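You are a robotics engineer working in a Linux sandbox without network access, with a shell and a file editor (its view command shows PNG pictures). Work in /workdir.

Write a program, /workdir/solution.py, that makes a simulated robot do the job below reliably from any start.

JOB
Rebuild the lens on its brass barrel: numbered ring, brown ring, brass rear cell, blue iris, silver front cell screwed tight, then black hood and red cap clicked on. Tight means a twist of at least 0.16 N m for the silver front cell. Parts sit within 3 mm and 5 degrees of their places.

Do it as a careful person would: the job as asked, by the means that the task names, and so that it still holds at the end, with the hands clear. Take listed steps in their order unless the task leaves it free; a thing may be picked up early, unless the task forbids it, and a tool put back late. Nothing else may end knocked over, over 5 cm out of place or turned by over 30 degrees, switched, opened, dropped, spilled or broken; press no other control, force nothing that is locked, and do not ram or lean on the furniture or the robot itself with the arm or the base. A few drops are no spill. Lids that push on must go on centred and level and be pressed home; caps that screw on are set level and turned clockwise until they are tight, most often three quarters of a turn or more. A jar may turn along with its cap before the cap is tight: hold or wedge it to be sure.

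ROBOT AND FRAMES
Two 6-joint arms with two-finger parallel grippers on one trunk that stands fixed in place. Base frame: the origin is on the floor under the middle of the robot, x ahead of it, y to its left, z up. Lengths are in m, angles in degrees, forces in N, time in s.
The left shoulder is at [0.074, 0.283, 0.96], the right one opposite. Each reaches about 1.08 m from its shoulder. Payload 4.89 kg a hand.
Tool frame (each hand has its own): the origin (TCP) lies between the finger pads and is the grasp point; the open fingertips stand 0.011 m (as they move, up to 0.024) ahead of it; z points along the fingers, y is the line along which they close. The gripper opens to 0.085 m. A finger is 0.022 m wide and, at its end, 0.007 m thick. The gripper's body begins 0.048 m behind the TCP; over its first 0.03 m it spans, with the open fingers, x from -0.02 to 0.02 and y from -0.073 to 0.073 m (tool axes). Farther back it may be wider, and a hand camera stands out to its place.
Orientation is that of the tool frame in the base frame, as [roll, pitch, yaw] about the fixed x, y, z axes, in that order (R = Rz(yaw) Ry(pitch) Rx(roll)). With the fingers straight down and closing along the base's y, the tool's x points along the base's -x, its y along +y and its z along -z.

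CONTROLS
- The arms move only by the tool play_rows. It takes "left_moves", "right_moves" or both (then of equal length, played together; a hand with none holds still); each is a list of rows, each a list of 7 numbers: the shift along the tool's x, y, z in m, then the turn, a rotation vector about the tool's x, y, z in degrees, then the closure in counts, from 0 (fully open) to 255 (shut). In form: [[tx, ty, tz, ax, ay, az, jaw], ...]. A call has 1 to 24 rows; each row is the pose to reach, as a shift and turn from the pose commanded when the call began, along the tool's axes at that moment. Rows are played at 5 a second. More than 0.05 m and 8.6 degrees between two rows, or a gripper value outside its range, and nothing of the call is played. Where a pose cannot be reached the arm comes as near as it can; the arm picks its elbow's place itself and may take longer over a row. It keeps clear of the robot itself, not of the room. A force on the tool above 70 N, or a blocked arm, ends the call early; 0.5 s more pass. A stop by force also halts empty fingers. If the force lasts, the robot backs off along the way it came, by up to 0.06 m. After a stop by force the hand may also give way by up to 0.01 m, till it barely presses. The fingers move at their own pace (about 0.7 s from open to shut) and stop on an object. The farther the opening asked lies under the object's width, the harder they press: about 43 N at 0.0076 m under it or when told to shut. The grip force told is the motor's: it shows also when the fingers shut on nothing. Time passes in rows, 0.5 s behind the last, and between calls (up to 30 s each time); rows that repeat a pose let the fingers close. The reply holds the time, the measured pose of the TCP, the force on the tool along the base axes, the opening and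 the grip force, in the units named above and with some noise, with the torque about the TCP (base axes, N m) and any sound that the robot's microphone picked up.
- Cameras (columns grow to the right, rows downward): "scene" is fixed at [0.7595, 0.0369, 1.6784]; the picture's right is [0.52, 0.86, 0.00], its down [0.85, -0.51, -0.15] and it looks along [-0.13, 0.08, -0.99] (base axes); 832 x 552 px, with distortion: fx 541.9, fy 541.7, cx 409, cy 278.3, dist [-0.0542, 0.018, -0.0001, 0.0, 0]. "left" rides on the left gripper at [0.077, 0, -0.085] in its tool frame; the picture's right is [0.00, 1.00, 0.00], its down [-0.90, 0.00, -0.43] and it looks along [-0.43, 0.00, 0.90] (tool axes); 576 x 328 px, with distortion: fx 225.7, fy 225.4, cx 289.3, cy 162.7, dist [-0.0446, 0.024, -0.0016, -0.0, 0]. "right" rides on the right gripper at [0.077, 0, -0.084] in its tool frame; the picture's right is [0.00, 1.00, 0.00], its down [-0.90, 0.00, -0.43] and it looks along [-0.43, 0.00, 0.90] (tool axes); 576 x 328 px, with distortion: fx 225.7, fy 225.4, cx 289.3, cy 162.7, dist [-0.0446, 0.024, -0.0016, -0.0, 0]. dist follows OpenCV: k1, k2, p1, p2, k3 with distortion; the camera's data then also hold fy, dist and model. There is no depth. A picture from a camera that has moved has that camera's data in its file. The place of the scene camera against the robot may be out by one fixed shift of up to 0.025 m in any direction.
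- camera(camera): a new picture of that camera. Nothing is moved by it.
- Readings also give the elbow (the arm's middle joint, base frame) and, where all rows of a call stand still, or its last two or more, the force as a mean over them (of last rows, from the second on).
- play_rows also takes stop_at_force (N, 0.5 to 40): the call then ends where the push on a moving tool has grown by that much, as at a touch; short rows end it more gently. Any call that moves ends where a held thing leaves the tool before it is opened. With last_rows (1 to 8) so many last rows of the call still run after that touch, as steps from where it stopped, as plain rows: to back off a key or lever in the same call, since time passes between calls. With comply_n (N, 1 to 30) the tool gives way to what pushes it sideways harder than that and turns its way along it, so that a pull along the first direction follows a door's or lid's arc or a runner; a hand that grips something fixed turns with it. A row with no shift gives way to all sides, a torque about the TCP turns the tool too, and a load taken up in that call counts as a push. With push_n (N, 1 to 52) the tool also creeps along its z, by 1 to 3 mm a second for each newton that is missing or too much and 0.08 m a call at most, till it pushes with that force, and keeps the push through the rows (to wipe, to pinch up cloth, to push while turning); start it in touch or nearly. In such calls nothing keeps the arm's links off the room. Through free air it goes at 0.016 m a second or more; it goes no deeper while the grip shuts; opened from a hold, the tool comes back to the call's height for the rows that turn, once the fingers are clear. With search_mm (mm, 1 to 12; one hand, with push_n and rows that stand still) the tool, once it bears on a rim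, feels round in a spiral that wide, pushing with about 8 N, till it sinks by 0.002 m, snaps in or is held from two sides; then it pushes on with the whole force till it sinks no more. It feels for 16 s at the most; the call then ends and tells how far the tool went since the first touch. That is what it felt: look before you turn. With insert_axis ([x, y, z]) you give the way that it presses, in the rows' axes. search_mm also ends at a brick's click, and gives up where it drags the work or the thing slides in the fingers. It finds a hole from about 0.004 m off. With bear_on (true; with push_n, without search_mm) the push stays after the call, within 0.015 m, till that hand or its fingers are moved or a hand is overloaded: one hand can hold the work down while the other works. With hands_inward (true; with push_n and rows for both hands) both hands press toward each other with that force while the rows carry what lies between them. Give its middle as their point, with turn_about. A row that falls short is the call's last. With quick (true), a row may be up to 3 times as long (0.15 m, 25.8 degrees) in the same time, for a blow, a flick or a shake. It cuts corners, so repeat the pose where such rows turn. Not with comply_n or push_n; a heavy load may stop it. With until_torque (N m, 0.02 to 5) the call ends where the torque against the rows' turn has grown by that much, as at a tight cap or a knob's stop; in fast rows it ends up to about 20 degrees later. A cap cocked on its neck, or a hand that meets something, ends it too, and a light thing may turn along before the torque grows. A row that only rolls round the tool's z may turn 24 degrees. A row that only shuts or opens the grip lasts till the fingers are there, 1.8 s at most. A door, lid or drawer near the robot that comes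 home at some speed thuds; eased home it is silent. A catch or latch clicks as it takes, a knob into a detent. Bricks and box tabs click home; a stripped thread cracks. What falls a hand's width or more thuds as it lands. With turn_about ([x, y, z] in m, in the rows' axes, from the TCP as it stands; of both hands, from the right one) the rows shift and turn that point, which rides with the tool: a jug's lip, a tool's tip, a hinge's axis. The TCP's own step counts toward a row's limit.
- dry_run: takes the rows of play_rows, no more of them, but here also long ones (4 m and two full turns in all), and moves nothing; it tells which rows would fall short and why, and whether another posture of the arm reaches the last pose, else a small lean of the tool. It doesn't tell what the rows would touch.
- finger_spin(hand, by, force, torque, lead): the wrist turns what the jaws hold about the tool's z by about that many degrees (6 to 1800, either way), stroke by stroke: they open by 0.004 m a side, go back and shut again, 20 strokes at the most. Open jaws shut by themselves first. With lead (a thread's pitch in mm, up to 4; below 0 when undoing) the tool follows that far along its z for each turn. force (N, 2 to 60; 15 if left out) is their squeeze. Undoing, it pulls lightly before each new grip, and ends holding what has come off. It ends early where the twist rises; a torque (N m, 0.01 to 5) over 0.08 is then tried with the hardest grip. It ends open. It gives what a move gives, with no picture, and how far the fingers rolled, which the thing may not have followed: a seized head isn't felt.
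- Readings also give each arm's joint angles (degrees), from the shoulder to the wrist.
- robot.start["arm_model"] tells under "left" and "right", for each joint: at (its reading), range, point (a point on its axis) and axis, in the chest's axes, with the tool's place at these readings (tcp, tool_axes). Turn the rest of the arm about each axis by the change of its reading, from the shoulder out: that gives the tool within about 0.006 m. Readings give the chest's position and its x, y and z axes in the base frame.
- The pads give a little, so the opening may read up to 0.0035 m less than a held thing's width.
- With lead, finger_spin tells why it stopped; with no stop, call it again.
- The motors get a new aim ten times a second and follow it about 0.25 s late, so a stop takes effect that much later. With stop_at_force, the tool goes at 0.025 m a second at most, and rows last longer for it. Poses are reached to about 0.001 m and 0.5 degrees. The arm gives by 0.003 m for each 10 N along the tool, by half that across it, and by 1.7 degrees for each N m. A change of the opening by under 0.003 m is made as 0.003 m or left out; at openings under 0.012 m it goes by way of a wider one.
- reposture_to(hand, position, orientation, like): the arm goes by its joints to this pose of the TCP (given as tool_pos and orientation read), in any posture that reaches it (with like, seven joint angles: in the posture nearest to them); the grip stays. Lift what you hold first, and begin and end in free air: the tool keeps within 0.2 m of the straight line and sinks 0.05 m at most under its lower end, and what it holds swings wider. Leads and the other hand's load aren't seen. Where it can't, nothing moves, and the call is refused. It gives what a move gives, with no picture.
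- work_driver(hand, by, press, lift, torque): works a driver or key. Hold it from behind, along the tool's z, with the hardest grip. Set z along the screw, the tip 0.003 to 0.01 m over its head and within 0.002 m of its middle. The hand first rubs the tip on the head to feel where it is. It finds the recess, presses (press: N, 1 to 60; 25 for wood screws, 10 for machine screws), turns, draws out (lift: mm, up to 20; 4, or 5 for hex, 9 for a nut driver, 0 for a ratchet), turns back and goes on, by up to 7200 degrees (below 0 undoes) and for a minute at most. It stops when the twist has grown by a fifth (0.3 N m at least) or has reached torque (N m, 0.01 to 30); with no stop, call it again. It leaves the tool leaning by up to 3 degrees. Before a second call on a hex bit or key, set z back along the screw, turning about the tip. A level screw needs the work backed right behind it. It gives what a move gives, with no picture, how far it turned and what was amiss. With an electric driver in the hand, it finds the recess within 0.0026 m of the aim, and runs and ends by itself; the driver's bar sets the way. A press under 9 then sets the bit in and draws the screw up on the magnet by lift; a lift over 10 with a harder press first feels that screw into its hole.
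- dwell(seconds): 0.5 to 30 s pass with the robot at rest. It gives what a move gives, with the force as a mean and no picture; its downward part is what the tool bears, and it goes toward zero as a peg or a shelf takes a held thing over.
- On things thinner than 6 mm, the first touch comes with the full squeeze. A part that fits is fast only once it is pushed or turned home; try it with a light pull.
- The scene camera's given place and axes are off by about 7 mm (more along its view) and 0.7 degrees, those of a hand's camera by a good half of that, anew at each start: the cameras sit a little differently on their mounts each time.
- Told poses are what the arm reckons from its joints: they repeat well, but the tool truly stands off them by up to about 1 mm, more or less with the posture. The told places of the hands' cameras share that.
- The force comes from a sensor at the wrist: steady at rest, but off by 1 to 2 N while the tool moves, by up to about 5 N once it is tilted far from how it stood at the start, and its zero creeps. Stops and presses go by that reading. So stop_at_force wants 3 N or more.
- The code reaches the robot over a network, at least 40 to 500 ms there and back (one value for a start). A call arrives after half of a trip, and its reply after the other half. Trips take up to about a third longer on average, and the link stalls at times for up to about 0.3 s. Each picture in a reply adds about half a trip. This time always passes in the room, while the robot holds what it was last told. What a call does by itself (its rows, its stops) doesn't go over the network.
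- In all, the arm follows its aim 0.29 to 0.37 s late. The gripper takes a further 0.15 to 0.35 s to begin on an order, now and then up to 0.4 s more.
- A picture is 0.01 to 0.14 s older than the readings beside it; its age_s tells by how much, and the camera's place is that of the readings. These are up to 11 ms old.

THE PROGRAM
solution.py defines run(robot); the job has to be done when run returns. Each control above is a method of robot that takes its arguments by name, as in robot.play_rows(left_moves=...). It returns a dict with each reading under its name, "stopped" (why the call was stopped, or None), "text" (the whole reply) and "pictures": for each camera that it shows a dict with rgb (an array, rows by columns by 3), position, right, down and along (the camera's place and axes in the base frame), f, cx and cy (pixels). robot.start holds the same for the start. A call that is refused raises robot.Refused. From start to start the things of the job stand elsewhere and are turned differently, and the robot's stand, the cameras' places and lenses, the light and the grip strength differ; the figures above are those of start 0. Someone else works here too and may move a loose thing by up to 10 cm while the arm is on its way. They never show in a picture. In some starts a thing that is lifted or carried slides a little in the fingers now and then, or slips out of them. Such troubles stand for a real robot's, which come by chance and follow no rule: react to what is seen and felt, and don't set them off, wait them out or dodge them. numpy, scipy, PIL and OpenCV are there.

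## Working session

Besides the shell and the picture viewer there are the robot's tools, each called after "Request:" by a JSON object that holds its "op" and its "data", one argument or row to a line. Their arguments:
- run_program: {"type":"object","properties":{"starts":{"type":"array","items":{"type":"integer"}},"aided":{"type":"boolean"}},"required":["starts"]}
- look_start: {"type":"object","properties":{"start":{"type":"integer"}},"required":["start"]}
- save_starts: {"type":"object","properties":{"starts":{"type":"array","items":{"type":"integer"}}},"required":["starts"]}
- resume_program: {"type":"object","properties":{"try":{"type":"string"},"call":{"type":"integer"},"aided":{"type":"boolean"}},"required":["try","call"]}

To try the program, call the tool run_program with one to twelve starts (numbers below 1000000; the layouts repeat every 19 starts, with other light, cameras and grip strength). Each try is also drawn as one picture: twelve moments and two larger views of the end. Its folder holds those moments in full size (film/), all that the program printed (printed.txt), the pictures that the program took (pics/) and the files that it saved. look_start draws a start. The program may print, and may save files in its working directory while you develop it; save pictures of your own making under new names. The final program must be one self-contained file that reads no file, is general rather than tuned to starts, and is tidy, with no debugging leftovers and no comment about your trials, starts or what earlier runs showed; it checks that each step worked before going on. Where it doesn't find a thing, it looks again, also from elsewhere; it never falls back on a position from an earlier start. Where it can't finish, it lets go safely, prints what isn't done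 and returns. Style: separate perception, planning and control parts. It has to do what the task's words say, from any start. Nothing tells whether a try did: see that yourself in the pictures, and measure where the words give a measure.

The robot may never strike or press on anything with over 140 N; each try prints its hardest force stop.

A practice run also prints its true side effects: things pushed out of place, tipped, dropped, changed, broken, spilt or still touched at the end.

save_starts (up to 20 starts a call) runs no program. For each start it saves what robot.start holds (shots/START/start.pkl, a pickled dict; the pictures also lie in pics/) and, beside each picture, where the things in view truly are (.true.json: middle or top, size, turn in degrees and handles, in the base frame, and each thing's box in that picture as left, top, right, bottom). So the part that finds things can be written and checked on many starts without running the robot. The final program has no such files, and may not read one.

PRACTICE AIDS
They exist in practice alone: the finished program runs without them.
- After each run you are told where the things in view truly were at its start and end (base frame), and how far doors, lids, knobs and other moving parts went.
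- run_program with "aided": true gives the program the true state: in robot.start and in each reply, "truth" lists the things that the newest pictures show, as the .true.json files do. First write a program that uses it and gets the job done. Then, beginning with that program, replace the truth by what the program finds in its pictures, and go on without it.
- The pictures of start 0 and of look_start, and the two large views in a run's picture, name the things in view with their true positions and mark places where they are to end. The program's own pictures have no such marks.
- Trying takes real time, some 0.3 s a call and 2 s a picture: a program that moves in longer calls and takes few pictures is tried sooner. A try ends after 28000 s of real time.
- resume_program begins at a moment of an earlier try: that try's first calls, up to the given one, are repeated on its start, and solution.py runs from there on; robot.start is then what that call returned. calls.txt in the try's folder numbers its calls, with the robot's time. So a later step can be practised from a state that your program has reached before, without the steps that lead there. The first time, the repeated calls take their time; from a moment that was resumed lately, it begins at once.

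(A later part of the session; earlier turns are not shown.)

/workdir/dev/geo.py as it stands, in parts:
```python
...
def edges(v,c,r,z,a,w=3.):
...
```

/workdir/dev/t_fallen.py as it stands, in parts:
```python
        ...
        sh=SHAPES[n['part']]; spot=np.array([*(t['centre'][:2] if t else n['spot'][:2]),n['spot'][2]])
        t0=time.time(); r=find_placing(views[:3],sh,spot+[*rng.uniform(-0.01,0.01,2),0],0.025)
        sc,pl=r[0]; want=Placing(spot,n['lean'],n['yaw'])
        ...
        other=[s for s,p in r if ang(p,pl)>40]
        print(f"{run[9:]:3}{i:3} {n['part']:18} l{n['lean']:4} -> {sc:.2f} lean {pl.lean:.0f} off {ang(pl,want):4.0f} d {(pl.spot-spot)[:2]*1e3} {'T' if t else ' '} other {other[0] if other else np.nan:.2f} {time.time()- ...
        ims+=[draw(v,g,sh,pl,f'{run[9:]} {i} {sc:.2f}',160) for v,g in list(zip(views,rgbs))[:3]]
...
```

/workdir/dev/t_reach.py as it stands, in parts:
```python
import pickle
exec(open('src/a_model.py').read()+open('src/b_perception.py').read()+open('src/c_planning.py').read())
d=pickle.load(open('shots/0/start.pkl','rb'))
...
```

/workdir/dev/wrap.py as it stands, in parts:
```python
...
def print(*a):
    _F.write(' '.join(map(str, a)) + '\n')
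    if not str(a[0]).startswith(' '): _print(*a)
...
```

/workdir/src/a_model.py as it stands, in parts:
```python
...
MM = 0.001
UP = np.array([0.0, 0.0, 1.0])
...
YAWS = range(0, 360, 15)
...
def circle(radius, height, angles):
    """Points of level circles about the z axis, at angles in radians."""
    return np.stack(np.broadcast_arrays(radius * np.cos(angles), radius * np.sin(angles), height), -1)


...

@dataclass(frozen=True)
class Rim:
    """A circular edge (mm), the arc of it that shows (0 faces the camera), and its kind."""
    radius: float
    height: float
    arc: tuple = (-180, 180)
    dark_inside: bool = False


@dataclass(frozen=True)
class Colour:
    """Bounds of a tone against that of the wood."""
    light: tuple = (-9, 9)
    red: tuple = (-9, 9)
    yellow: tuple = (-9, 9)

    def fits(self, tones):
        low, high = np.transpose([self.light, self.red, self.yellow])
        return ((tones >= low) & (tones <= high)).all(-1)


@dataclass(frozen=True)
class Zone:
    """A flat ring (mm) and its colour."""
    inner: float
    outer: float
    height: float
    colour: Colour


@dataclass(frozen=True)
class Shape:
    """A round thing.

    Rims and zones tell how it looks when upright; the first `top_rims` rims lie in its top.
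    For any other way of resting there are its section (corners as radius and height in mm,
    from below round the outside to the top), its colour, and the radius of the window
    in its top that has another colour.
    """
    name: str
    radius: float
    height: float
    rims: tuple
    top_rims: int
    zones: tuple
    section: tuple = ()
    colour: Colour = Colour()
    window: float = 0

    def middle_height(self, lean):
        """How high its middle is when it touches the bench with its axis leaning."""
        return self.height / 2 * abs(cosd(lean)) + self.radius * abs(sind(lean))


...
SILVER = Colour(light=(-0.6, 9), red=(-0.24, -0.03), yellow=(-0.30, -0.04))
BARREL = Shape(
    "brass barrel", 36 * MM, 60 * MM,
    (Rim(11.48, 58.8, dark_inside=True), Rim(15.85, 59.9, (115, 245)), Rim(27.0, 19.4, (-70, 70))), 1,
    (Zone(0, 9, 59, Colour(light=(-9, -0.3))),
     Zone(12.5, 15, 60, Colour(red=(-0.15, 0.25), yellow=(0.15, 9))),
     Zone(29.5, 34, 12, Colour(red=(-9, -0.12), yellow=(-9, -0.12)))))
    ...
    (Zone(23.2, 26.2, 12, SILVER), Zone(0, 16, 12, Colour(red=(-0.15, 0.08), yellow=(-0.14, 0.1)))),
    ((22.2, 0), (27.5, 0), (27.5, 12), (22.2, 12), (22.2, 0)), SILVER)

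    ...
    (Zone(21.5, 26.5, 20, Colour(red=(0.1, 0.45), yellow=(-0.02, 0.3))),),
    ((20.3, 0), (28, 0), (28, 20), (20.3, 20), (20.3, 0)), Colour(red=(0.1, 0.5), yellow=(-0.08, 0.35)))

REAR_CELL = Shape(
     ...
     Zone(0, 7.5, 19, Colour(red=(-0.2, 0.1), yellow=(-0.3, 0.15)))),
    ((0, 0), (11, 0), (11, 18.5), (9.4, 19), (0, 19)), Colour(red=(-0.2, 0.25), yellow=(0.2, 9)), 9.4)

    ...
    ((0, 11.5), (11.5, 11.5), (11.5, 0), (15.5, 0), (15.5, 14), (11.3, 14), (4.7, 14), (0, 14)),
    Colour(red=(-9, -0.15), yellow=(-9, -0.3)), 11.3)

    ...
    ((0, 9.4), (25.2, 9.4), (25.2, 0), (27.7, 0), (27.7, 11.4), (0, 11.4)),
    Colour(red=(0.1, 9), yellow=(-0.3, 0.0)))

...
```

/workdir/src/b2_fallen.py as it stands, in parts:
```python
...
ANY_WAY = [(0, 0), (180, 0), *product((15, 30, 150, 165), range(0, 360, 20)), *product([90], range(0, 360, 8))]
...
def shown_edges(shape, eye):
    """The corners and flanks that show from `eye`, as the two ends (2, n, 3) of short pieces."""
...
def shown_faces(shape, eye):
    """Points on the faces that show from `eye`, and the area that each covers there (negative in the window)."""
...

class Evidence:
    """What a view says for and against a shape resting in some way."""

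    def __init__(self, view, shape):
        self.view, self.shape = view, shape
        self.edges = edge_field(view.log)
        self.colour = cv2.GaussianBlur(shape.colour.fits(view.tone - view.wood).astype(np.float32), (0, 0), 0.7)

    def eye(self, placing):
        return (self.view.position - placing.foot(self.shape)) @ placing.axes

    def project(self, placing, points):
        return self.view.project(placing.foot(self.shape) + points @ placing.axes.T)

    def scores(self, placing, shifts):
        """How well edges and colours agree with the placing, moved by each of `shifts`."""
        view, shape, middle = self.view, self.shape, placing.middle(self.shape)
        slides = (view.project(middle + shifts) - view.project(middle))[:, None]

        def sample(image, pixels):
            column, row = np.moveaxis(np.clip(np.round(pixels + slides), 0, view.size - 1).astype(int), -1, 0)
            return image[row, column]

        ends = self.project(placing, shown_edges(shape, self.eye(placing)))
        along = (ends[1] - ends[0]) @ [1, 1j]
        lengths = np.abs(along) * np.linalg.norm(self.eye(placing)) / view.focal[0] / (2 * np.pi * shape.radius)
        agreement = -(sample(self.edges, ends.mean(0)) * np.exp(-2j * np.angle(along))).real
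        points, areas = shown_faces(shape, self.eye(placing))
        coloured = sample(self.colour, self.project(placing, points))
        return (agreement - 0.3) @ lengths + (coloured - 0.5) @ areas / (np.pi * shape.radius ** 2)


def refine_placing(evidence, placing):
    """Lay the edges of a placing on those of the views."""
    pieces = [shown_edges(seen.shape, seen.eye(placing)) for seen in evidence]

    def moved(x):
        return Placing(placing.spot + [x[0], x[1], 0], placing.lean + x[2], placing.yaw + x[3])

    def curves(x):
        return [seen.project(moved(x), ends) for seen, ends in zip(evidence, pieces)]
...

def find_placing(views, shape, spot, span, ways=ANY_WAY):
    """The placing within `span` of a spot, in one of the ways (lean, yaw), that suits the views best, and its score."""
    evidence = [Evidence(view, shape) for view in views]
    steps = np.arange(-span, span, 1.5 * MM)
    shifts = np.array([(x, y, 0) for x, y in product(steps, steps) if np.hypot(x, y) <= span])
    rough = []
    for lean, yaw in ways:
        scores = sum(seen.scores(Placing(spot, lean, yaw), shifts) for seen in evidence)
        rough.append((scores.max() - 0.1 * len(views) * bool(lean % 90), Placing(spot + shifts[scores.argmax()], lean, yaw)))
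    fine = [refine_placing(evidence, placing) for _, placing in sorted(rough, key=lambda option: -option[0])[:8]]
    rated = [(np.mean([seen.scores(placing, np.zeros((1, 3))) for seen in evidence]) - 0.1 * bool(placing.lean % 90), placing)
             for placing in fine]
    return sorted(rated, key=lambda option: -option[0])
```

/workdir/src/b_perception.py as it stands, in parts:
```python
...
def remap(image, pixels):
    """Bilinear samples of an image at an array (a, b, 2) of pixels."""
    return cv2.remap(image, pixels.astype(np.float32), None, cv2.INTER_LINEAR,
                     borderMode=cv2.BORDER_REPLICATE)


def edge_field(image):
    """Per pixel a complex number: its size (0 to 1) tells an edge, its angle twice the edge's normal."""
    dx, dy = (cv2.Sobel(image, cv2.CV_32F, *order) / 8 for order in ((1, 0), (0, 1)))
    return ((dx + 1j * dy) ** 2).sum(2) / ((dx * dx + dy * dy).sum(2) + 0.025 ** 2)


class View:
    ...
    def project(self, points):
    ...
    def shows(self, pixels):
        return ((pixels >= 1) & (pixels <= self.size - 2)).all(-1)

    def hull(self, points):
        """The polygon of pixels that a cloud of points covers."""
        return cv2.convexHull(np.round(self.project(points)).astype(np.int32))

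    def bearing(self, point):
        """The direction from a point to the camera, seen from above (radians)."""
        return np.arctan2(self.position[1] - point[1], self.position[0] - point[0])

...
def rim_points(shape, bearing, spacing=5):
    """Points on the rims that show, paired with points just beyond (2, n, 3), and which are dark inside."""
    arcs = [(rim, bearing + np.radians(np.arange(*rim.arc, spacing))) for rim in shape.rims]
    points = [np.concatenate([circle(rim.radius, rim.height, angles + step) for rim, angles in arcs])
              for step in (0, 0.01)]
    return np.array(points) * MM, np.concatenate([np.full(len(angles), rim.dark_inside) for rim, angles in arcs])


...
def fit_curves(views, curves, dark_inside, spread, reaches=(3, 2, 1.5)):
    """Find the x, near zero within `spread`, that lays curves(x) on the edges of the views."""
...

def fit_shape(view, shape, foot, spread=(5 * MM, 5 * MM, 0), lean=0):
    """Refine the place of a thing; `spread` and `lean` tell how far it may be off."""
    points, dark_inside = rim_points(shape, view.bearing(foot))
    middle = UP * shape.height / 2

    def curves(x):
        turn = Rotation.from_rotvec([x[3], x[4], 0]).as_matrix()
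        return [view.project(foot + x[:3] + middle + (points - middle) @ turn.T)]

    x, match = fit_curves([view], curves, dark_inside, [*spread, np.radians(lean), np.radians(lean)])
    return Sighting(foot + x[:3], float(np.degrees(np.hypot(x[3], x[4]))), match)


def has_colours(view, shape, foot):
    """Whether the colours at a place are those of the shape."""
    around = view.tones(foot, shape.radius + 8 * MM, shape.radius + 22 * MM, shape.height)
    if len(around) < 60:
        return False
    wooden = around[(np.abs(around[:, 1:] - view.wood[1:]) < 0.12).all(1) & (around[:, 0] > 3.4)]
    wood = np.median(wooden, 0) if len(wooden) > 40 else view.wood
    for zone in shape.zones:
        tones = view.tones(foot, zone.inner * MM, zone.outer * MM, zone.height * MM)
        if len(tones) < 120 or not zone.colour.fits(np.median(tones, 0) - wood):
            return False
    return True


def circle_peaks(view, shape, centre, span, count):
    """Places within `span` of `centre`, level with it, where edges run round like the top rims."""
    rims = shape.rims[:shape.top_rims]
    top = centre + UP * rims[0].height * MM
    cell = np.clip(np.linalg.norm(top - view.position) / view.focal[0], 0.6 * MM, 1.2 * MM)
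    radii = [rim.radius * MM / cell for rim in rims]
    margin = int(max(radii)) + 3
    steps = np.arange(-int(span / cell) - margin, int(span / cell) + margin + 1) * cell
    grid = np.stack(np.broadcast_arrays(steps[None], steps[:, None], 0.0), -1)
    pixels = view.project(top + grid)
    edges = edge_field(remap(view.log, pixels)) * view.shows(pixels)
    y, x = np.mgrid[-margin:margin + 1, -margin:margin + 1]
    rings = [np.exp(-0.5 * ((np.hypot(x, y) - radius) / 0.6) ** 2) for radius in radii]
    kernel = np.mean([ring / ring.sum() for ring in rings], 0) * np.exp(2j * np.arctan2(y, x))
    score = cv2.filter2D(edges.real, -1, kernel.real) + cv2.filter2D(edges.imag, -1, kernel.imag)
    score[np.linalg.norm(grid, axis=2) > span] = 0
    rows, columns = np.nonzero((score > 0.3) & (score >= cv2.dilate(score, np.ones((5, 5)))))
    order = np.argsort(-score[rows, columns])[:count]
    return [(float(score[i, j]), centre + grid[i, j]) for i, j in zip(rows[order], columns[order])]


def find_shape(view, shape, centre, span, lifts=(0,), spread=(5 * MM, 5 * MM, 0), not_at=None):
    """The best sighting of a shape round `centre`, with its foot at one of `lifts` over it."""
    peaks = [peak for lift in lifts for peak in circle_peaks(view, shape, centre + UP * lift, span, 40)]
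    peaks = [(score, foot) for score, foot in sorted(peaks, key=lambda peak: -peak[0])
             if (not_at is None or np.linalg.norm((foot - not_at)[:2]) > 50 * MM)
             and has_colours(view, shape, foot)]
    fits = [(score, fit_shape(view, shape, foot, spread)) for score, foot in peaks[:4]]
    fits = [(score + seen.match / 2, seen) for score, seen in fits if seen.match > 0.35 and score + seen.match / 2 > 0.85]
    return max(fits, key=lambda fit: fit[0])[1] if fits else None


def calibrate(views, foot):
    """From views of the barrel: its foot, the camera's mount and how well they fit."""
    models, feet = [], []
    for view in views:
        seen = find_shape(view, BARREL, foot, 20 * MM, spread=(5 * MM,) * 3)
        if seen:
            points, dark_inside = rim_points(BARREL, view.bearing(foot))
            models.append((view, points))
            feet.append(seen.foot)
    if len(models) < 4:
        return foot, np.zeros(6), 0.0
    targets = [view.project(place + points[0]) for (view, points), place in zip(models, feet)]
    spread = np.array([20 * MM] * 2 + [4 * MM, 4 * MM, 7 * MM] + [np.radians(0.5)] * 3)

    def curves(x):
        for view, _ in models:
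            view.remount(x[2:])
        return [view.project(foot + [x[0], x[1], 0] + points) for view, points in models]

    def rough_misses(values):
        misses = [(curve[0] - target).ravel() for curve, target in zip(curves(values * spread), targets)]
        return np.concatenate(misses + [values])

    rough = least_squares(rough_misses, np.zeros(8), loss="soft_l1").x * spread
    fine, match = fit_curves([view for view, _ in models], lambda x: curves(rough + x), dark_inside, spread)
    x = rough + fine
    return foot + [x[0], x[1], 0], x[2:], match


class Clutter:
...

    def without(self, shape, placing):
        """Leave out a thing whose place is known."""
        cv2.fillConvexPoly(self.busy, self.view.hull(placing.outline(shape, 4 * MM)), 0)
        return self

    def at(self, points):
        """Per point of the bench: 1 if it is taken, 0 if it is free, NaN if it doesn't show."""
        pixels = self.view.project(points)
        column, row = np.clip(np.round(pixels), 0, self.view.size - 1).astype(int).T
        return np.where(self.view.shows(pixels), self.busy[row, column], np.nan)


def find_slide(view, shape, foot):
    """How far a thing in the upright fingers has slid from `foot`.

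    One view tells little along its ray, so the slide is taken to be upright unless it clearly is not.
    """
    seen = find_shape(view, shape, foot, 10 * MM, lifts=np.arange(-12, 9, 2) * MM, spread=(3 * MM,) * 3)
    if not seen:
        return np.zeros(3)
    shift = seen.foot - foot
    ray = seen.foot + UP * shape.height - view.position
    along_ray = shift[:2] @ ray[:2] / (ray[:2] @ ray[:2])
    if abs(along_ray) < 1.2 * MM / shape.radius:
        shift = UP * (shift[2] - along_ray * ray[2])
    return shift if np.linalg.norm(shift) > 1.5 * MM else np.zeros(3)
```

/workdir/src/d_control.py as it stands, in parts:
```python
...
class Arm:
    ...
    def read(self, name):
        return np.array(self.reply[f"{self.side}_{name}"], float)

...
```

```bash
cd /workdir && cat > dev/t_tone.py <<'E'
exec(open('/workdir/dev/t_rate.py').read().split("if __name__=='__main__':\n  for run")[0])
for run,i,sh,pl,views,rgbs in sorted(C,key=lambda c:(c[2].name,abs(c[3].lean))):
    if sys.argv[1] not in sh.name: continue
    for v in views[:3]:
        e=Evidence(v,sh); p,a=shown_faces(sh,e.eye(pl)); t=remap(v.tone,e.project(pl,p)[None])[0]-v.wood
        r=np.hypot(p[:,0],p[:,1])
        s=f"{run[9:]:3}{i:3}{pl.lean:4.0f} wood {v.wood}"
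        for nm,m in (('body',a>0.3*a.max()),('win',(a<0)&(r<sh.window*MM-2*MM)),('bot',(p[:,2]<1e-4)&(r<sh.radius-2*MM))):
            if m.sum()>3: s+=f" {nm} "+" ".join("%5.2f..%5.2f"%tuple(np.percentile(t[m][:,k],[15,85])) for k in range(3))
        print(s)
E
python3 dev/t_tone.py rear; python3 dev/t_tone.py iris;  python3 dev/t_tone.py cap | cut -c1-90 | head -12
```

```text
4   38 -90 wood [4.75 0.14 0.15] body -1.23..-0.97  0.15.. 0.27  0.69.. 0.86 win -0.66..-0.47  0.06.. 0.10  0.15.. 0.35
4   38 -90 wood [4.8  0.12 0.16] body -1.20..-0.87  0.17.. 0.25  0.50.. 0.89 win -1.09..-0.91  0.04.. 0.10  0.04.. 0.20
4   38 -90 wood [4.83 0.14 0.14] body -1.08..-0.37  0.08.. 0.23  0.25.. 0.97 bot -1.37..-1.31  0.21.. 0.24  0.57.. 0.73
25  38 -90 wood [5.08 0.12 0.13] body -1.33..-1.10  0.17.. 0.24  0.51.. 0.92 win -0.92..-0.87  0.12.. 0.14  0.31.. 0.36
25  38 -90 wood [5.01 0.11 0.15] body -1.23..-0.86  0.18.. 0.22  0.52.. 0.95 win -1.44..-1.21  0.07.. 0.15  0.08.. 0.39
25  38 -90 wood [4.94 0.14 0.12] body -1.19..-0.15  0.06.. 0.25  0.22.. 0.91 bot -1.39..-1.18  0.29.. 0.31  0.69.. 0.90
25  44 180 wood [5.11 0.12 0.13] body -1.28..-1.13  0.19.. 0.23  0.35.. 0.93 bot -1.24..-1.21  0.19.. 0.21  0.91.. 0.97
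25  44 180 wood [5.03 0.11 0.15] body -1.34..-1.18  0.19.. 0.25  0.39.. 0.90 bot -1.34..-1.31  0.19.. 0.22  0.86.. 0.92
25  44 180 wood [5.05 0.14 0.12] body -1.07.. 0.44 -0.13.. 0.22  0.11.. 0.49 bot  0.37.. 0.44 -0.14..-0.12  0.17.. 0.35
4   46 -90 wood [4.82 0.11 0.13] body -1.13..-0.25 -0.52..-0.10 -0.62..-0.20 win -1.41..-1.24 -0.05..-0.00 -0.10..-0.02
4   46 -90 wood [4.92 0.1  0.16] body -1.28..-0.80 -0.48..-0.11 -0.64..-0.25
4   46 -90 wood [4.84 0.11 0.14] body -1.31..-0.18 -0.45..-0.04 -0.54..-0.08 win -1.87..-1.58 -0.04..-0.01 -0.07..-0.04
9   34 -90 wood [5.08 0.14 0.21] body -2.04..-1.33 -0.43..-0.16 -0.61..-0.36
9   34 -90 wood [4.98 0.14 0.21] body -1.43..-1.05 -0.46..-0.20 -0.61..-0.37 win -1.34..-1.28 -0.10..-0.03 -0.29..-0.17
9   34 -90 wood [4.96 0.14 0.18] body -1.30..-0.09 -0.49..-0.19 -0.57..-0.27 win -1.20..-0.35 -0.16..-0.07 -0.30..-0.20
25  51 -90 wood [4.93 0.11 0.15] body -1.62..-1.16 -0.46..-0.19 -0.62..-0.42
25  51 -90 wood [4.9  0.11 0.15] body -1.35..-0.98 -0.48..-0.15 -0.62..-0.33
25  51 -90 wood [4.91 0.11 0.14] body -1.36..-0.59 -0.42..-0.03 -0.54..-0.09 win -1.59..-1.38  0.01.. 0.05 -0.10..-0.02
9   40 180 wood [5.16 0.14 0.21] body -2.06..-1.29 -0.47..-0.09 -0.69..-0.19
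9   40 180 wood [5.04 0.14 0.21] body -1.93..-1.28 -0.50..-0.04 -0.70..-0.13
9   40 180 wood [4.96 0.14 0.18] body -1.30.. 0.04 -0.55..-0.11 -0.62..-0.20
25  57 180 wood [4.89 0.11 0.15] body -1.90..-1.07 -0.43..-0.12 -0.67..-0.27
25  57 180 wood [4.93 0.11 0.15] body -1.90..-1.02 -0.45..-0.12 -0.76..-0.29
25  57 180 wood [4.99 0.11 0.14] body -1.41.. 0.17 -0.56..-0.32 -0.70..-0.36
0   46 -90 wood [4.92 0.13 0.14] body -1.60..-1.00  0.57.. 0.86 -0.15..-0.03
0   46 -90 wood [4.76 0.15 0.17] body -0.85..-0.44  0.46.. 0.91 -0.15..-0.03
0   46 -90 wood [4.78 0.15 0.13] body -1.21..-0.12  0.19.. 0.67 -0.13.. 0.01
4   79 -90 wood [4.92 0.1  0.12] body -1.36..-0.65  0.29.. 0.56 -0.02.. 0.04
4   79 -90 wood [4.67 0.1  0.16] body -1.06..-0.47  0.55.. 0.85 -0.12..-0.03
4   79 -90 wood [4.73 0.11 0.13] body -1.21.. 0.16  0.13.. 0.60 -0.14.. 0.01
9   73 -90 wood [5.06 0.13 0.21] body -2.29..-0.89  0.38.. 0.73 -0.17..-0.05
9   73 -90 wood [4.99 0.14 0.22] body -1.33..-0.93  0.31.. 0.71 -0.08.. 0.03
9   73 -90 wood [4.94 0.15 0.19] body -1.89..-0.52  0.24.. 0.67 -0.12..-0.01
25  85  90 wood [5.03 0.11 0.15] body -1.13..-0.48  0.30.. 0.77 -0.10.. 0.01
25  85  90 wood [4.89 0.11 0.16] body -1.62..-0.74  0.57.. 0.82 -0.11..-0.02
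25  85  90 wood [4.95 0.13 0.14] body -1.32..-0.53  0.27.. 0.59 -0.08.. 0.03
```

```bash
cd /workdir && python3 - <<'E'
s=open('src/a_model.py').read()
i=s.index('@dataclass(frozen=True)\nclass Placing'); j=s.index('@dataclass(frozen=True)\nclass Part')
s=s[:i]+'''@dataclass(frozen=True)
class Placing:
    """How a thing rests: upright (lean 0), on its side (90), upside down (180) or propped in between.

    `spot` is the point of the bench under its middle.  Its top leans away from the direction `yaw`.
    """
    spot: np.ndarray
    lean: float = 0
    yaw: float = 0

    @staticmethod
    def along(spot, axis):
        x, y, z = axis
        return Placing(spot, np.degrees(np.arctan2(np.hypot(x, y), z)), np.degrees(np.arctan2(-y, -x)))

    @cached_property
    def axes(self):
        return Rotation.from_euler("yz", [-self.lean, self.yaw], degrees=True).as_matrix()

    @property
    def settled(self):
        """How it comes to rest without a prop."""
        return replace(self, lean=90 * round(self.lean / 90))

    @property
    def propped(self):
        return abs(self.lean - self.settled.lean) > 7

    @property
    def on_side(self):
        return abs(self.settled.lean) == 90

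    def middle(self, shape):
        return self.spot + UP * shape.middle_height(self.lean)

    def foot(self, shape):
        return self.middle(shape) - self.axes[:, 2] * shape.height / 2

    def outline(self, shape, margin=0.0):
        """Points that wrap the thing."""
        angles = np.radians(np.arange(0, 360, 15))
        ends = [circle(shape.radius + margin, end * (shape.height / 2 + margin), angles) for end in (-1, 1)]
        return self.middle(shape) + np.vstack(ends) @ self.axes.T

    def variants(self):
        """Every pair of lean and yaw that tells the settled placing."""
        lean = self.settled.lean
        if self.on_side:
            return [(lean, self.yaw), (-lean, self.yaw + 180)]
        return list(product(sorted({lean, -lean}), YAWS))


'''+s[j:]
s=s.replace('''    window: float = 0

''','''    window: float = 0
    reversible: bool = False

''')
s=s.replace("(22.2, 12), (22.2, 0)), SILVER)","(22.2, 12), (22.2, 0)), SILVER, reversible=True)")
s=s.replace("Colour(red=(0.1, 0.5), yellow=(-0.08, 0.35)))","\n    Colour(red=(0.1, 0.5), yellow=(-0.05, 0.35)), reversible=True)").replace("(20.3, 0)), \n","(20.3, 0)),\n")
s=s.replace("Colour(red=(-0.2, 0.25), yellow=(0.2, 9)), 9.4)","Colour(red=(-0.2, 0.4), yellow=(0.38, 9)), 9.4)")
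s=s.replace("Colour(red=(0.1, 9), yellow=(-0.3, 0.0)))","Colour(red=(0.15, 9), yellow=(-0.3, 0.04)))")
s=s.replace("Colour(red=(-9, -0.15), yellow=(-9, -0.3)), 11.3)","Colour(red=(-9, -0.15), yellow=(-9, -0.32)), 11.3)")
open('src/a_model.py','w').write(s)

s=open('src/b_perception.py').read()
s=s.replace('''def edge_field(image):
    """Per pixel a complex number: its size (0 to 1) tells an edge, its angle twice the edge's normal."""
    dx, dy = (cv2.Sobel(image, cv2.CV_32F, *order) / 8 for order in ((1, 0), (0, 1)))
    return ((dx + 1j * dy) ** 2).sum(2) / ((dx * dx + dy * dy).sum(2) + 0.025 ** 2)
''','''def edge_field(image, crest=1):
    """Per pixel a complex number: its size (0 to 1) tells an edge, its angle is twice that of the normal.

    An edge counts fully only where it is the strongest in a square of `crest` px.
    """
    dx, dy = (cv2.Sobel(image, cv2.CV_32F, *order) / 8 for order in ((1, 0), (0, 1)))
    energy = cv2.dilate((dx * dx + dy * dy).sum(2), np.ones((crest, crest), np.uint8))
    return ((dx + 1j * dy) ** 2).sum(2) / (energy + 0.025 ** 2)


def level_grid(span, cell):
    """Level offsets (rows, columns, 3) that cover a square of `span` to each side."""
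    steps = np.arange(-int(span / cell), int(span / cell) + 1) * cell
    return np.stack(np.broadcast_arrays(steps[None], steps[:, None], 0.0), -1)


def peaks_of(score, grid, least, apart, count):
    """The highest peaks of a score, each with its point of the grid."""
    rows, columns = np.nonzero((score > least) & (score >= cv2.dilate(score, np.ones((apart, apart)))))
    order = np.argsort(-score[rows, columns])[:count]
    return [(float(score[i, j]), grid[i, j]) for i, j in zip(rows[order], columns[order])]
''')
s=s.replace('''    steps = np.arange(-int(span / cell) - margin, int(span / cell) + margin + 1) * cell
    grid = np.stack(np.broadcast_arrays(steps[None], steps[:, None], 0.0), -1)
''','''    grid = level_grid(span + margin * cell, cell)
''')
s=s.replace('''    rows, columns = np.nonzero((score > 0.3) & (score >= cv2.dilate(score, np.ones((5, 5)))))
    order = np.argsort(-score[rows, columns])[:count]
    return [(float(score[i, j]), centre + grid[i, j]) for i, j in zip(rows[order], columns[order])]
''','''    return peaks_of(score, centre + grid, 0.3, 5, count)
''')
s=s.replace('''@dataclass
class Sighting:
    """Where a thing's foot is, how its axis leans and how well its rims match (0 to 1)."""
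    foot: np.ndarray
    lean: float
    match: float


''','')
i=s.index('def fit_shape'); j=s.index('def has_colours')
s=s[:i]+'''def fit_shape(view, shape, foot, spread):
    """Refine the foot of an upright thing, off by about `spread`; also gives how well its rims match."""
    points, dark_inside = rim_points(shape, view.bearing(foot))
    shift, match = fit_curves([view], lambda x: [view.project(foot + x + points)], dark_inside, spread)
    return foot + shift, match


'''+s[j:]
s=s.replace('''    """The best sighting of a shape round `centre`, with its foot at one of `lifts` over it."""''','''    """The foot of an upright shape round `centre`, at one of `lifts` over it, or None."""''')
s=s.replace('''    fits = [(score, fit_shape(view, shape, foot, spread)) for score, foot in peaks[:4]]
    fits = [(score + seen.match / 2, seen) for score, seen in fits if seen.match > 0.35 and score + seen.match / 2 > 0.85]
''','''    fits = [(score, *fit_shape(view, shape, foot, spread)) for score, foot in peaks[:4]]
    fits = [(score + match / 2, foot) for score, foot, match in fits if match > 0.35 and score + match / 2 > 0.85]
''')
s=s.replace('''        if seen:
            points, dark_inside = rim_points(BARREL, view.bearing(foot))
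            models.append((view, points))
            feet.append(seen.foot)''','''        if seen is not None:
            points, dark_inside = rim_points(BARREL, view.bearing(foot))
            models.append((view, points))
            feet.append(seen)''')
s=s.replace('''    if not seen:
        return np.zeros(3)
    shift = seen.foot - foot
    ray = seen.foot + UP * shape.height - view.position''','''    if seen is None:
        return np.zeros(3)
    shift = seen - foot
    ray = seen + UP * shape.height - view.position''')
s=s.replace('''    def without(self, shape, placing):
        """Leave out a thing whose place is known."""
        cv2.fillConvexPoly(self.busy, self.view.hull(placing.outline(shape, 4 * MM)), 0)
        return self
''','''    def without(self, shape, placing):
        """Leave out a thing whose place is known."""
        cv2.fillConvexPoly(self.busy, self.view.hull(placing.outline(shape, 4 * MM)), 0)
        return self

    def news(self, before, shape, centre, span):
        """Spots of the bench where something new or of the shape's colour lies, the likeliest first."""
        view = self.view
        change = cv2.GaussianBlur(view.tone - before.tone, (0, 0), 1)
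        change = np.abs(change - np.median(change, (0, 1))).max(2) > 0.1
        coloured = shape.colour.fits(view.tone - view.wood)
        weights = (self.busy * (change * (0.5 + coloured) + 0.2 * coloured)).astype(np.float32)
        cell = 2 * MM
        grid = level_grid(span, cell)
        pixels = view.project(centre + UP * shape.radius / 2 + grid)
        plan = remap(weights, pixels) * view.shows(pixels)
        near, far = (cv2.GaussianBlur(plan, (0, 0), size * shape.radius / cell) for size in (0.8, 2.5))
        score = (near - far) * (np.linalg.norm(grid, axis=2) < span)
        return [spot for _, spot in peaks_of(score, centre + grid, 0.03, 21, 3)]
''')
open('src/b_perception.py','w').write(s)

s=open('src/b2_fallen.py').read()
i=s.index('class Evidence')
s=s[:i]+'''class Evidence:
    """What a view says for and against a shape resting in some way."""

    def __init__(self, view, shape):
        self.view, self.shape = view, shape
        self.edges, self.crests = edge_field(view.log), edge_field(view.log, 3)
        self.colour = cv2.GaussianBlur(shape.colour.fits(view.tone - view.wood).astype(np.float32), (0, 0), 0.7)

    def eye(self, placing):
        """The camera's place in the shape's own frame."""
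        return (self.view.position - placing.foot(self.shape)) @ placing.axes

    def project(self, placing, points):
        return self.view.project(placing.foot(self.shape) + points @ placing.axes.T)

    def scores(self, placing, edges, slides):
        """How well edges and colours agree with the placing, with its picture moved by each of `slides`."""
        radius, eye = self.shape.radius, self.eye(placing)
        ends = self.project(placing, shown_edges(self.shape, eye))
        pixels, along = ends.mean(0) + slides[:, None], (ends[1] - ends[0]) @ [1, 1j]
        agreement = -((remap(edges.real, pixels) + 1j * remap(edges.imag, pixels)) * np.exp(-2j * np.angle(along))).real
        lengths = np.abs(along) * np.linalg.norm(eye) / self.view.focal[0]
        points, areas = shown_faces(self.shape, eye)
        coloured = remap(self.colour, self.project(placing, points) + slides[:, None])
        return (agreement - 0.3) @ lengths / (2 * np.pi * radius) + (coloured - 0.5) @ areas / (np.pi * radius ** 2)

    def rough_scores(self, placing, shifts):
        middle = placing.middle(self.shape)
        return self.scores(placing, self.edges, self.view.project(middle + shifts) - self.view.project(middle))

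    def fine_score(self, placing):
        return self.scores(placing, self.crests, np.array(list(product((-0.6, 0, 0.6), repeat=2)))).max()


def refine_placing(evidence, placing):
    """Lay the edges of a placing on those of the views; its height and lean are fitted only from several."""
    pieces = [shown_edges(seen.shape, seen.eye(placing)) for seen in evidence]
    several = len(evidence) > 1

    def moved(x):
        return Placing(placing.spot + x[:3], placing.lean + x[3], placing.yaw + x[4])

    def curves(x):
        return [seen.project(moved(x), ends) for seen, ends in zip(evidence, pieces)]

    spread = [2 * MM, 2 * MM, 0.5 * MM * several, 5 * several * placing.propped, 5]
    x, _ = fit_curves([seen.view for seen in evidence], curves, np.zeros(1, bool), spread, reaches=(2, 1.5))
    return moved(x)


def find_placing(views, shape, spot, span, ways=ANY_WAY):
    """How a shape rests within `span` of a spot, in one of the ways (lean, yaw), or None if it is not there."""
    evidence = [Evidence(view, shape) for view in views]
    shifts = level_grid(span, 1.5 * MM).reshape(-1, 3)
    shifts = shifts[np.linalg.norm(shifts, axis=1) <= span]
    rough = {}
    for lean, yaw in ways:
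        if lean <= 90 or not shape.reversible:
            scores = np.mean([seen.rough_scores(Placing(spot, lean, yaw), shifts) for seen in evidence], 0)
            rough.setdefault(lean, []).append((scores.max(), Placing(spot + shifts[scores.argmax()], lean, yaw)))
    rated = []
    for options in rough.values():
        for _, placing in sorted(options, key=lambda option: -option[0])[:1 + len(options) // 12]:
            placing = refine_placing(evidence, placing)
            score = np.mean([seen.fine_score(placing) for seen in evidence]) - 0.05 * placing.propped
            rated.append((score, placing if placing.propped else placing.settled))
    score, placing = max(rated, key=lambda option: option[0])
    return placing if score > 0.15 else None
'''
open('src/b2_fallen.py','w').write(s)
E
cat > dev/fal.py <<'E'
# find_placing that also gives all rated options
_src=open('/workdir/src/b2_fallen.py').read()
exec(_src[_src.index('def find_placing'):].replace('def find_placing','def rate_placings').split('    score, placing = max(')[0]+'    return sorted(rated,key=lambda o:-o[0])\n')
ang=lambda a,b: np.degrees(np.arccos(np.clip(a.axes[:,2]@b.axes[:,2],-1,1)))
E
sed -i 's/r=find_placing(views\[:3\]/r=rate_placings(views[:3]/; 1a exec(open("/workdir/dev/fal.py").read())' dev/t_fallen.py
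sed -i 's/d {(pl.spot-spot)\[:2\]\*1e3}/d {(pl.spot-spot)*1e3}/' dev/t_fallen.py
python3 dev/t_fallen.py
```

```text
0   23 blue iris          l  90 -> -0.02 lean 90 off   99 d [-21.98   0.16   0.49]   other -0.06 3.7s
0   33 black hood         l -90 -> 0.73 lean 90 off    0 d [ 0.31  0.85 -0.  ]   other 0.41 4.3s
0   39 black hood         l 180 -> 0.82 lean 180 off    0 d [-1.4   4.07 -0.72]   other 0.37 4.6s
0   46 red cap            l -90 -> 0.50 lean 90 off    1 d [-1.2   4.45  1.05]   other 0.44 5.2s
0   52 red cap            l 180 -> 0.85 lean 180 off    0 d [ 0.25  3.66 -0.94]   other 0.76 5.9s
4   17 numbered ring      l -90 -> 0.45 lean 90 off  180 d [-0.33  0.96  1.71] T other 0.45 3.5s
4   23 numbered ring      l 180 -> 0.76 lean 0 off  180 d [-0.94  1.22  1.58] T other -0.31 3.3s
4   30 brown ring         l -90 -> 0.86 lean 90 off    0 d [-0.42  0.61  0.57] T other 0.83 3.2s
4   38 brass rear cell    l -90 -> 0.82 lean 90 off    1 d [ 0.75  1.76 -1.61] T other 0.63 3.6s
4   46 blue iris          l -90 -> 0.34 lean 90 off    3 d [ 0.01  0.1  -0.31] T other 0.19 5.1s
4   54 silver front cell  l -90 -> 0.48 lean 90 off    1 d [-0.17  1.29  0.86] T other -0.26 6.9s
4   66 black hood         l -90 -> 0.51 lean 90 off    0 d [-0.07  1.03 -0.52] T other 0.35 6.0s
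4   72 black hood         l 180 -> 1.13 lean 180 off    0 d [ 0.27  0.96 -0.09] T other 0.81 5.8s
4   79 red cap            l -90 -> 0.59 lean 90 off  178 d [ 0.05  0.47 -0.16] T other 0.57 5.1s
4   85 red cap            l 180 -> 1.02 lean 180 off    0 d [0.17 1.79 0.01] T other 0.93 5.4s
9   19 brown ring         l -90 -> 0.62 lean 90 off  180 d [-0.5  -0.83  3.07] T other 0.62 3.3s
9   25 brown ring         l 180 -> 1.22 lean 0 off  180 d [-1.03  0.07  1.34] T other -0.11 3.2s
9   34 blue iris          l -90 -> 0.51 lean 90 off    1 d [-1.54 -0.71  1.8 ] T other 0.43 4.8s
9   40 blue iris          l 180 -> 1.03 lean 180 off    0 d [1.12 1.28 2.28]   other 0.55 4.9s
9   47 silver front cell  l -90 -> 0.32 lean 90 off    2 d [-0.48  5.34  1.2 ]   other -0.05 7.3s
9   53 silver front cell  l 180 -> 0.94 lean 180 off    0 d [9.22 1.37 1.16]   other -0.03 7.0s
9   60 black hood         l  90 -> 0.57 lean 90 off    0 d [-0.41  1.92  1.77]   other 0.26 6.2s
9   66 black hood         l 180 -> 0.99 lean 180 off    0 d [-1.88 -6.74  2.07]   other 0.52 5.6s
9   73 red cap            l -90 -> 0.71 lean 90 off    1 d [-2.66 -6.05  1.5 ]   other 0.54 5.0s
9   79 red cap            l 180 -> 1.02 lean 180 off    0 d [-1.2   1.04  2.36]   other 0.77 5.1s
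25  17 numbered ring      l -90 -> 0.51 lean 90 off    1 d [ 0.45 -0.11  0.4 ] T other 0.50 3.3s
25  25 brown ring         l -90 -> 0.84 lean 90 off    1 d [-0.16 -0.43 -0.09] T other 0.83 3.6s
25  31 brown ring         l 180 -> 1.19 lean 0 off  180 d [-0.31  0.6  -0.13] T other -0.16 3.4s
25  38 brass rear cell    l -90 -> 0.83 lean 90 off    0 d [-0.15 -0.72 -1.84] T other 0.62 4.0s
25  44 brass rear cell    l 180 -> 0.79 lean 180 off    0 d [-0.22 -0.03 -1.1 ] T other 0.47 4.1s
25  51 blue iris          l -90 -> 0.50 lean 90 off    1 d [ 0.78 -0.82 -0.75] T other 0.34 5.3s
25  57 blue iris          l 180 -> 1.10 lean 180 off    0 d [ 0.26 -0.95 -1.35] T other 0.58 5.2s
25  64 silver front cell  l -90 -> 0.39 lean 90 off    1 d [ 0.38 -1.   -0.31] T other 0.13 6.4s
25  70 silver front cell  l 180 -> 0.87 lean 180 off    0 d [ 0.63 -0.74 -0.25] T other 0.05 6.4s
25  77 black hood         l -90 -> 0.73 lean 90 off    1 d [-0.13 -1.18 -0.1 ] T other 0.38 5.9s
25  85 red cap            l  90 -> 0.67 lean 90 off    1 d [ 0.74 -1.4  -0.73] T other 0.62 5.1s
25  91 red cap            l 180 -> 0.99 lean 180 off    0 d [-0.35  0.34 -0.61] T other 0.91 5.3s
```

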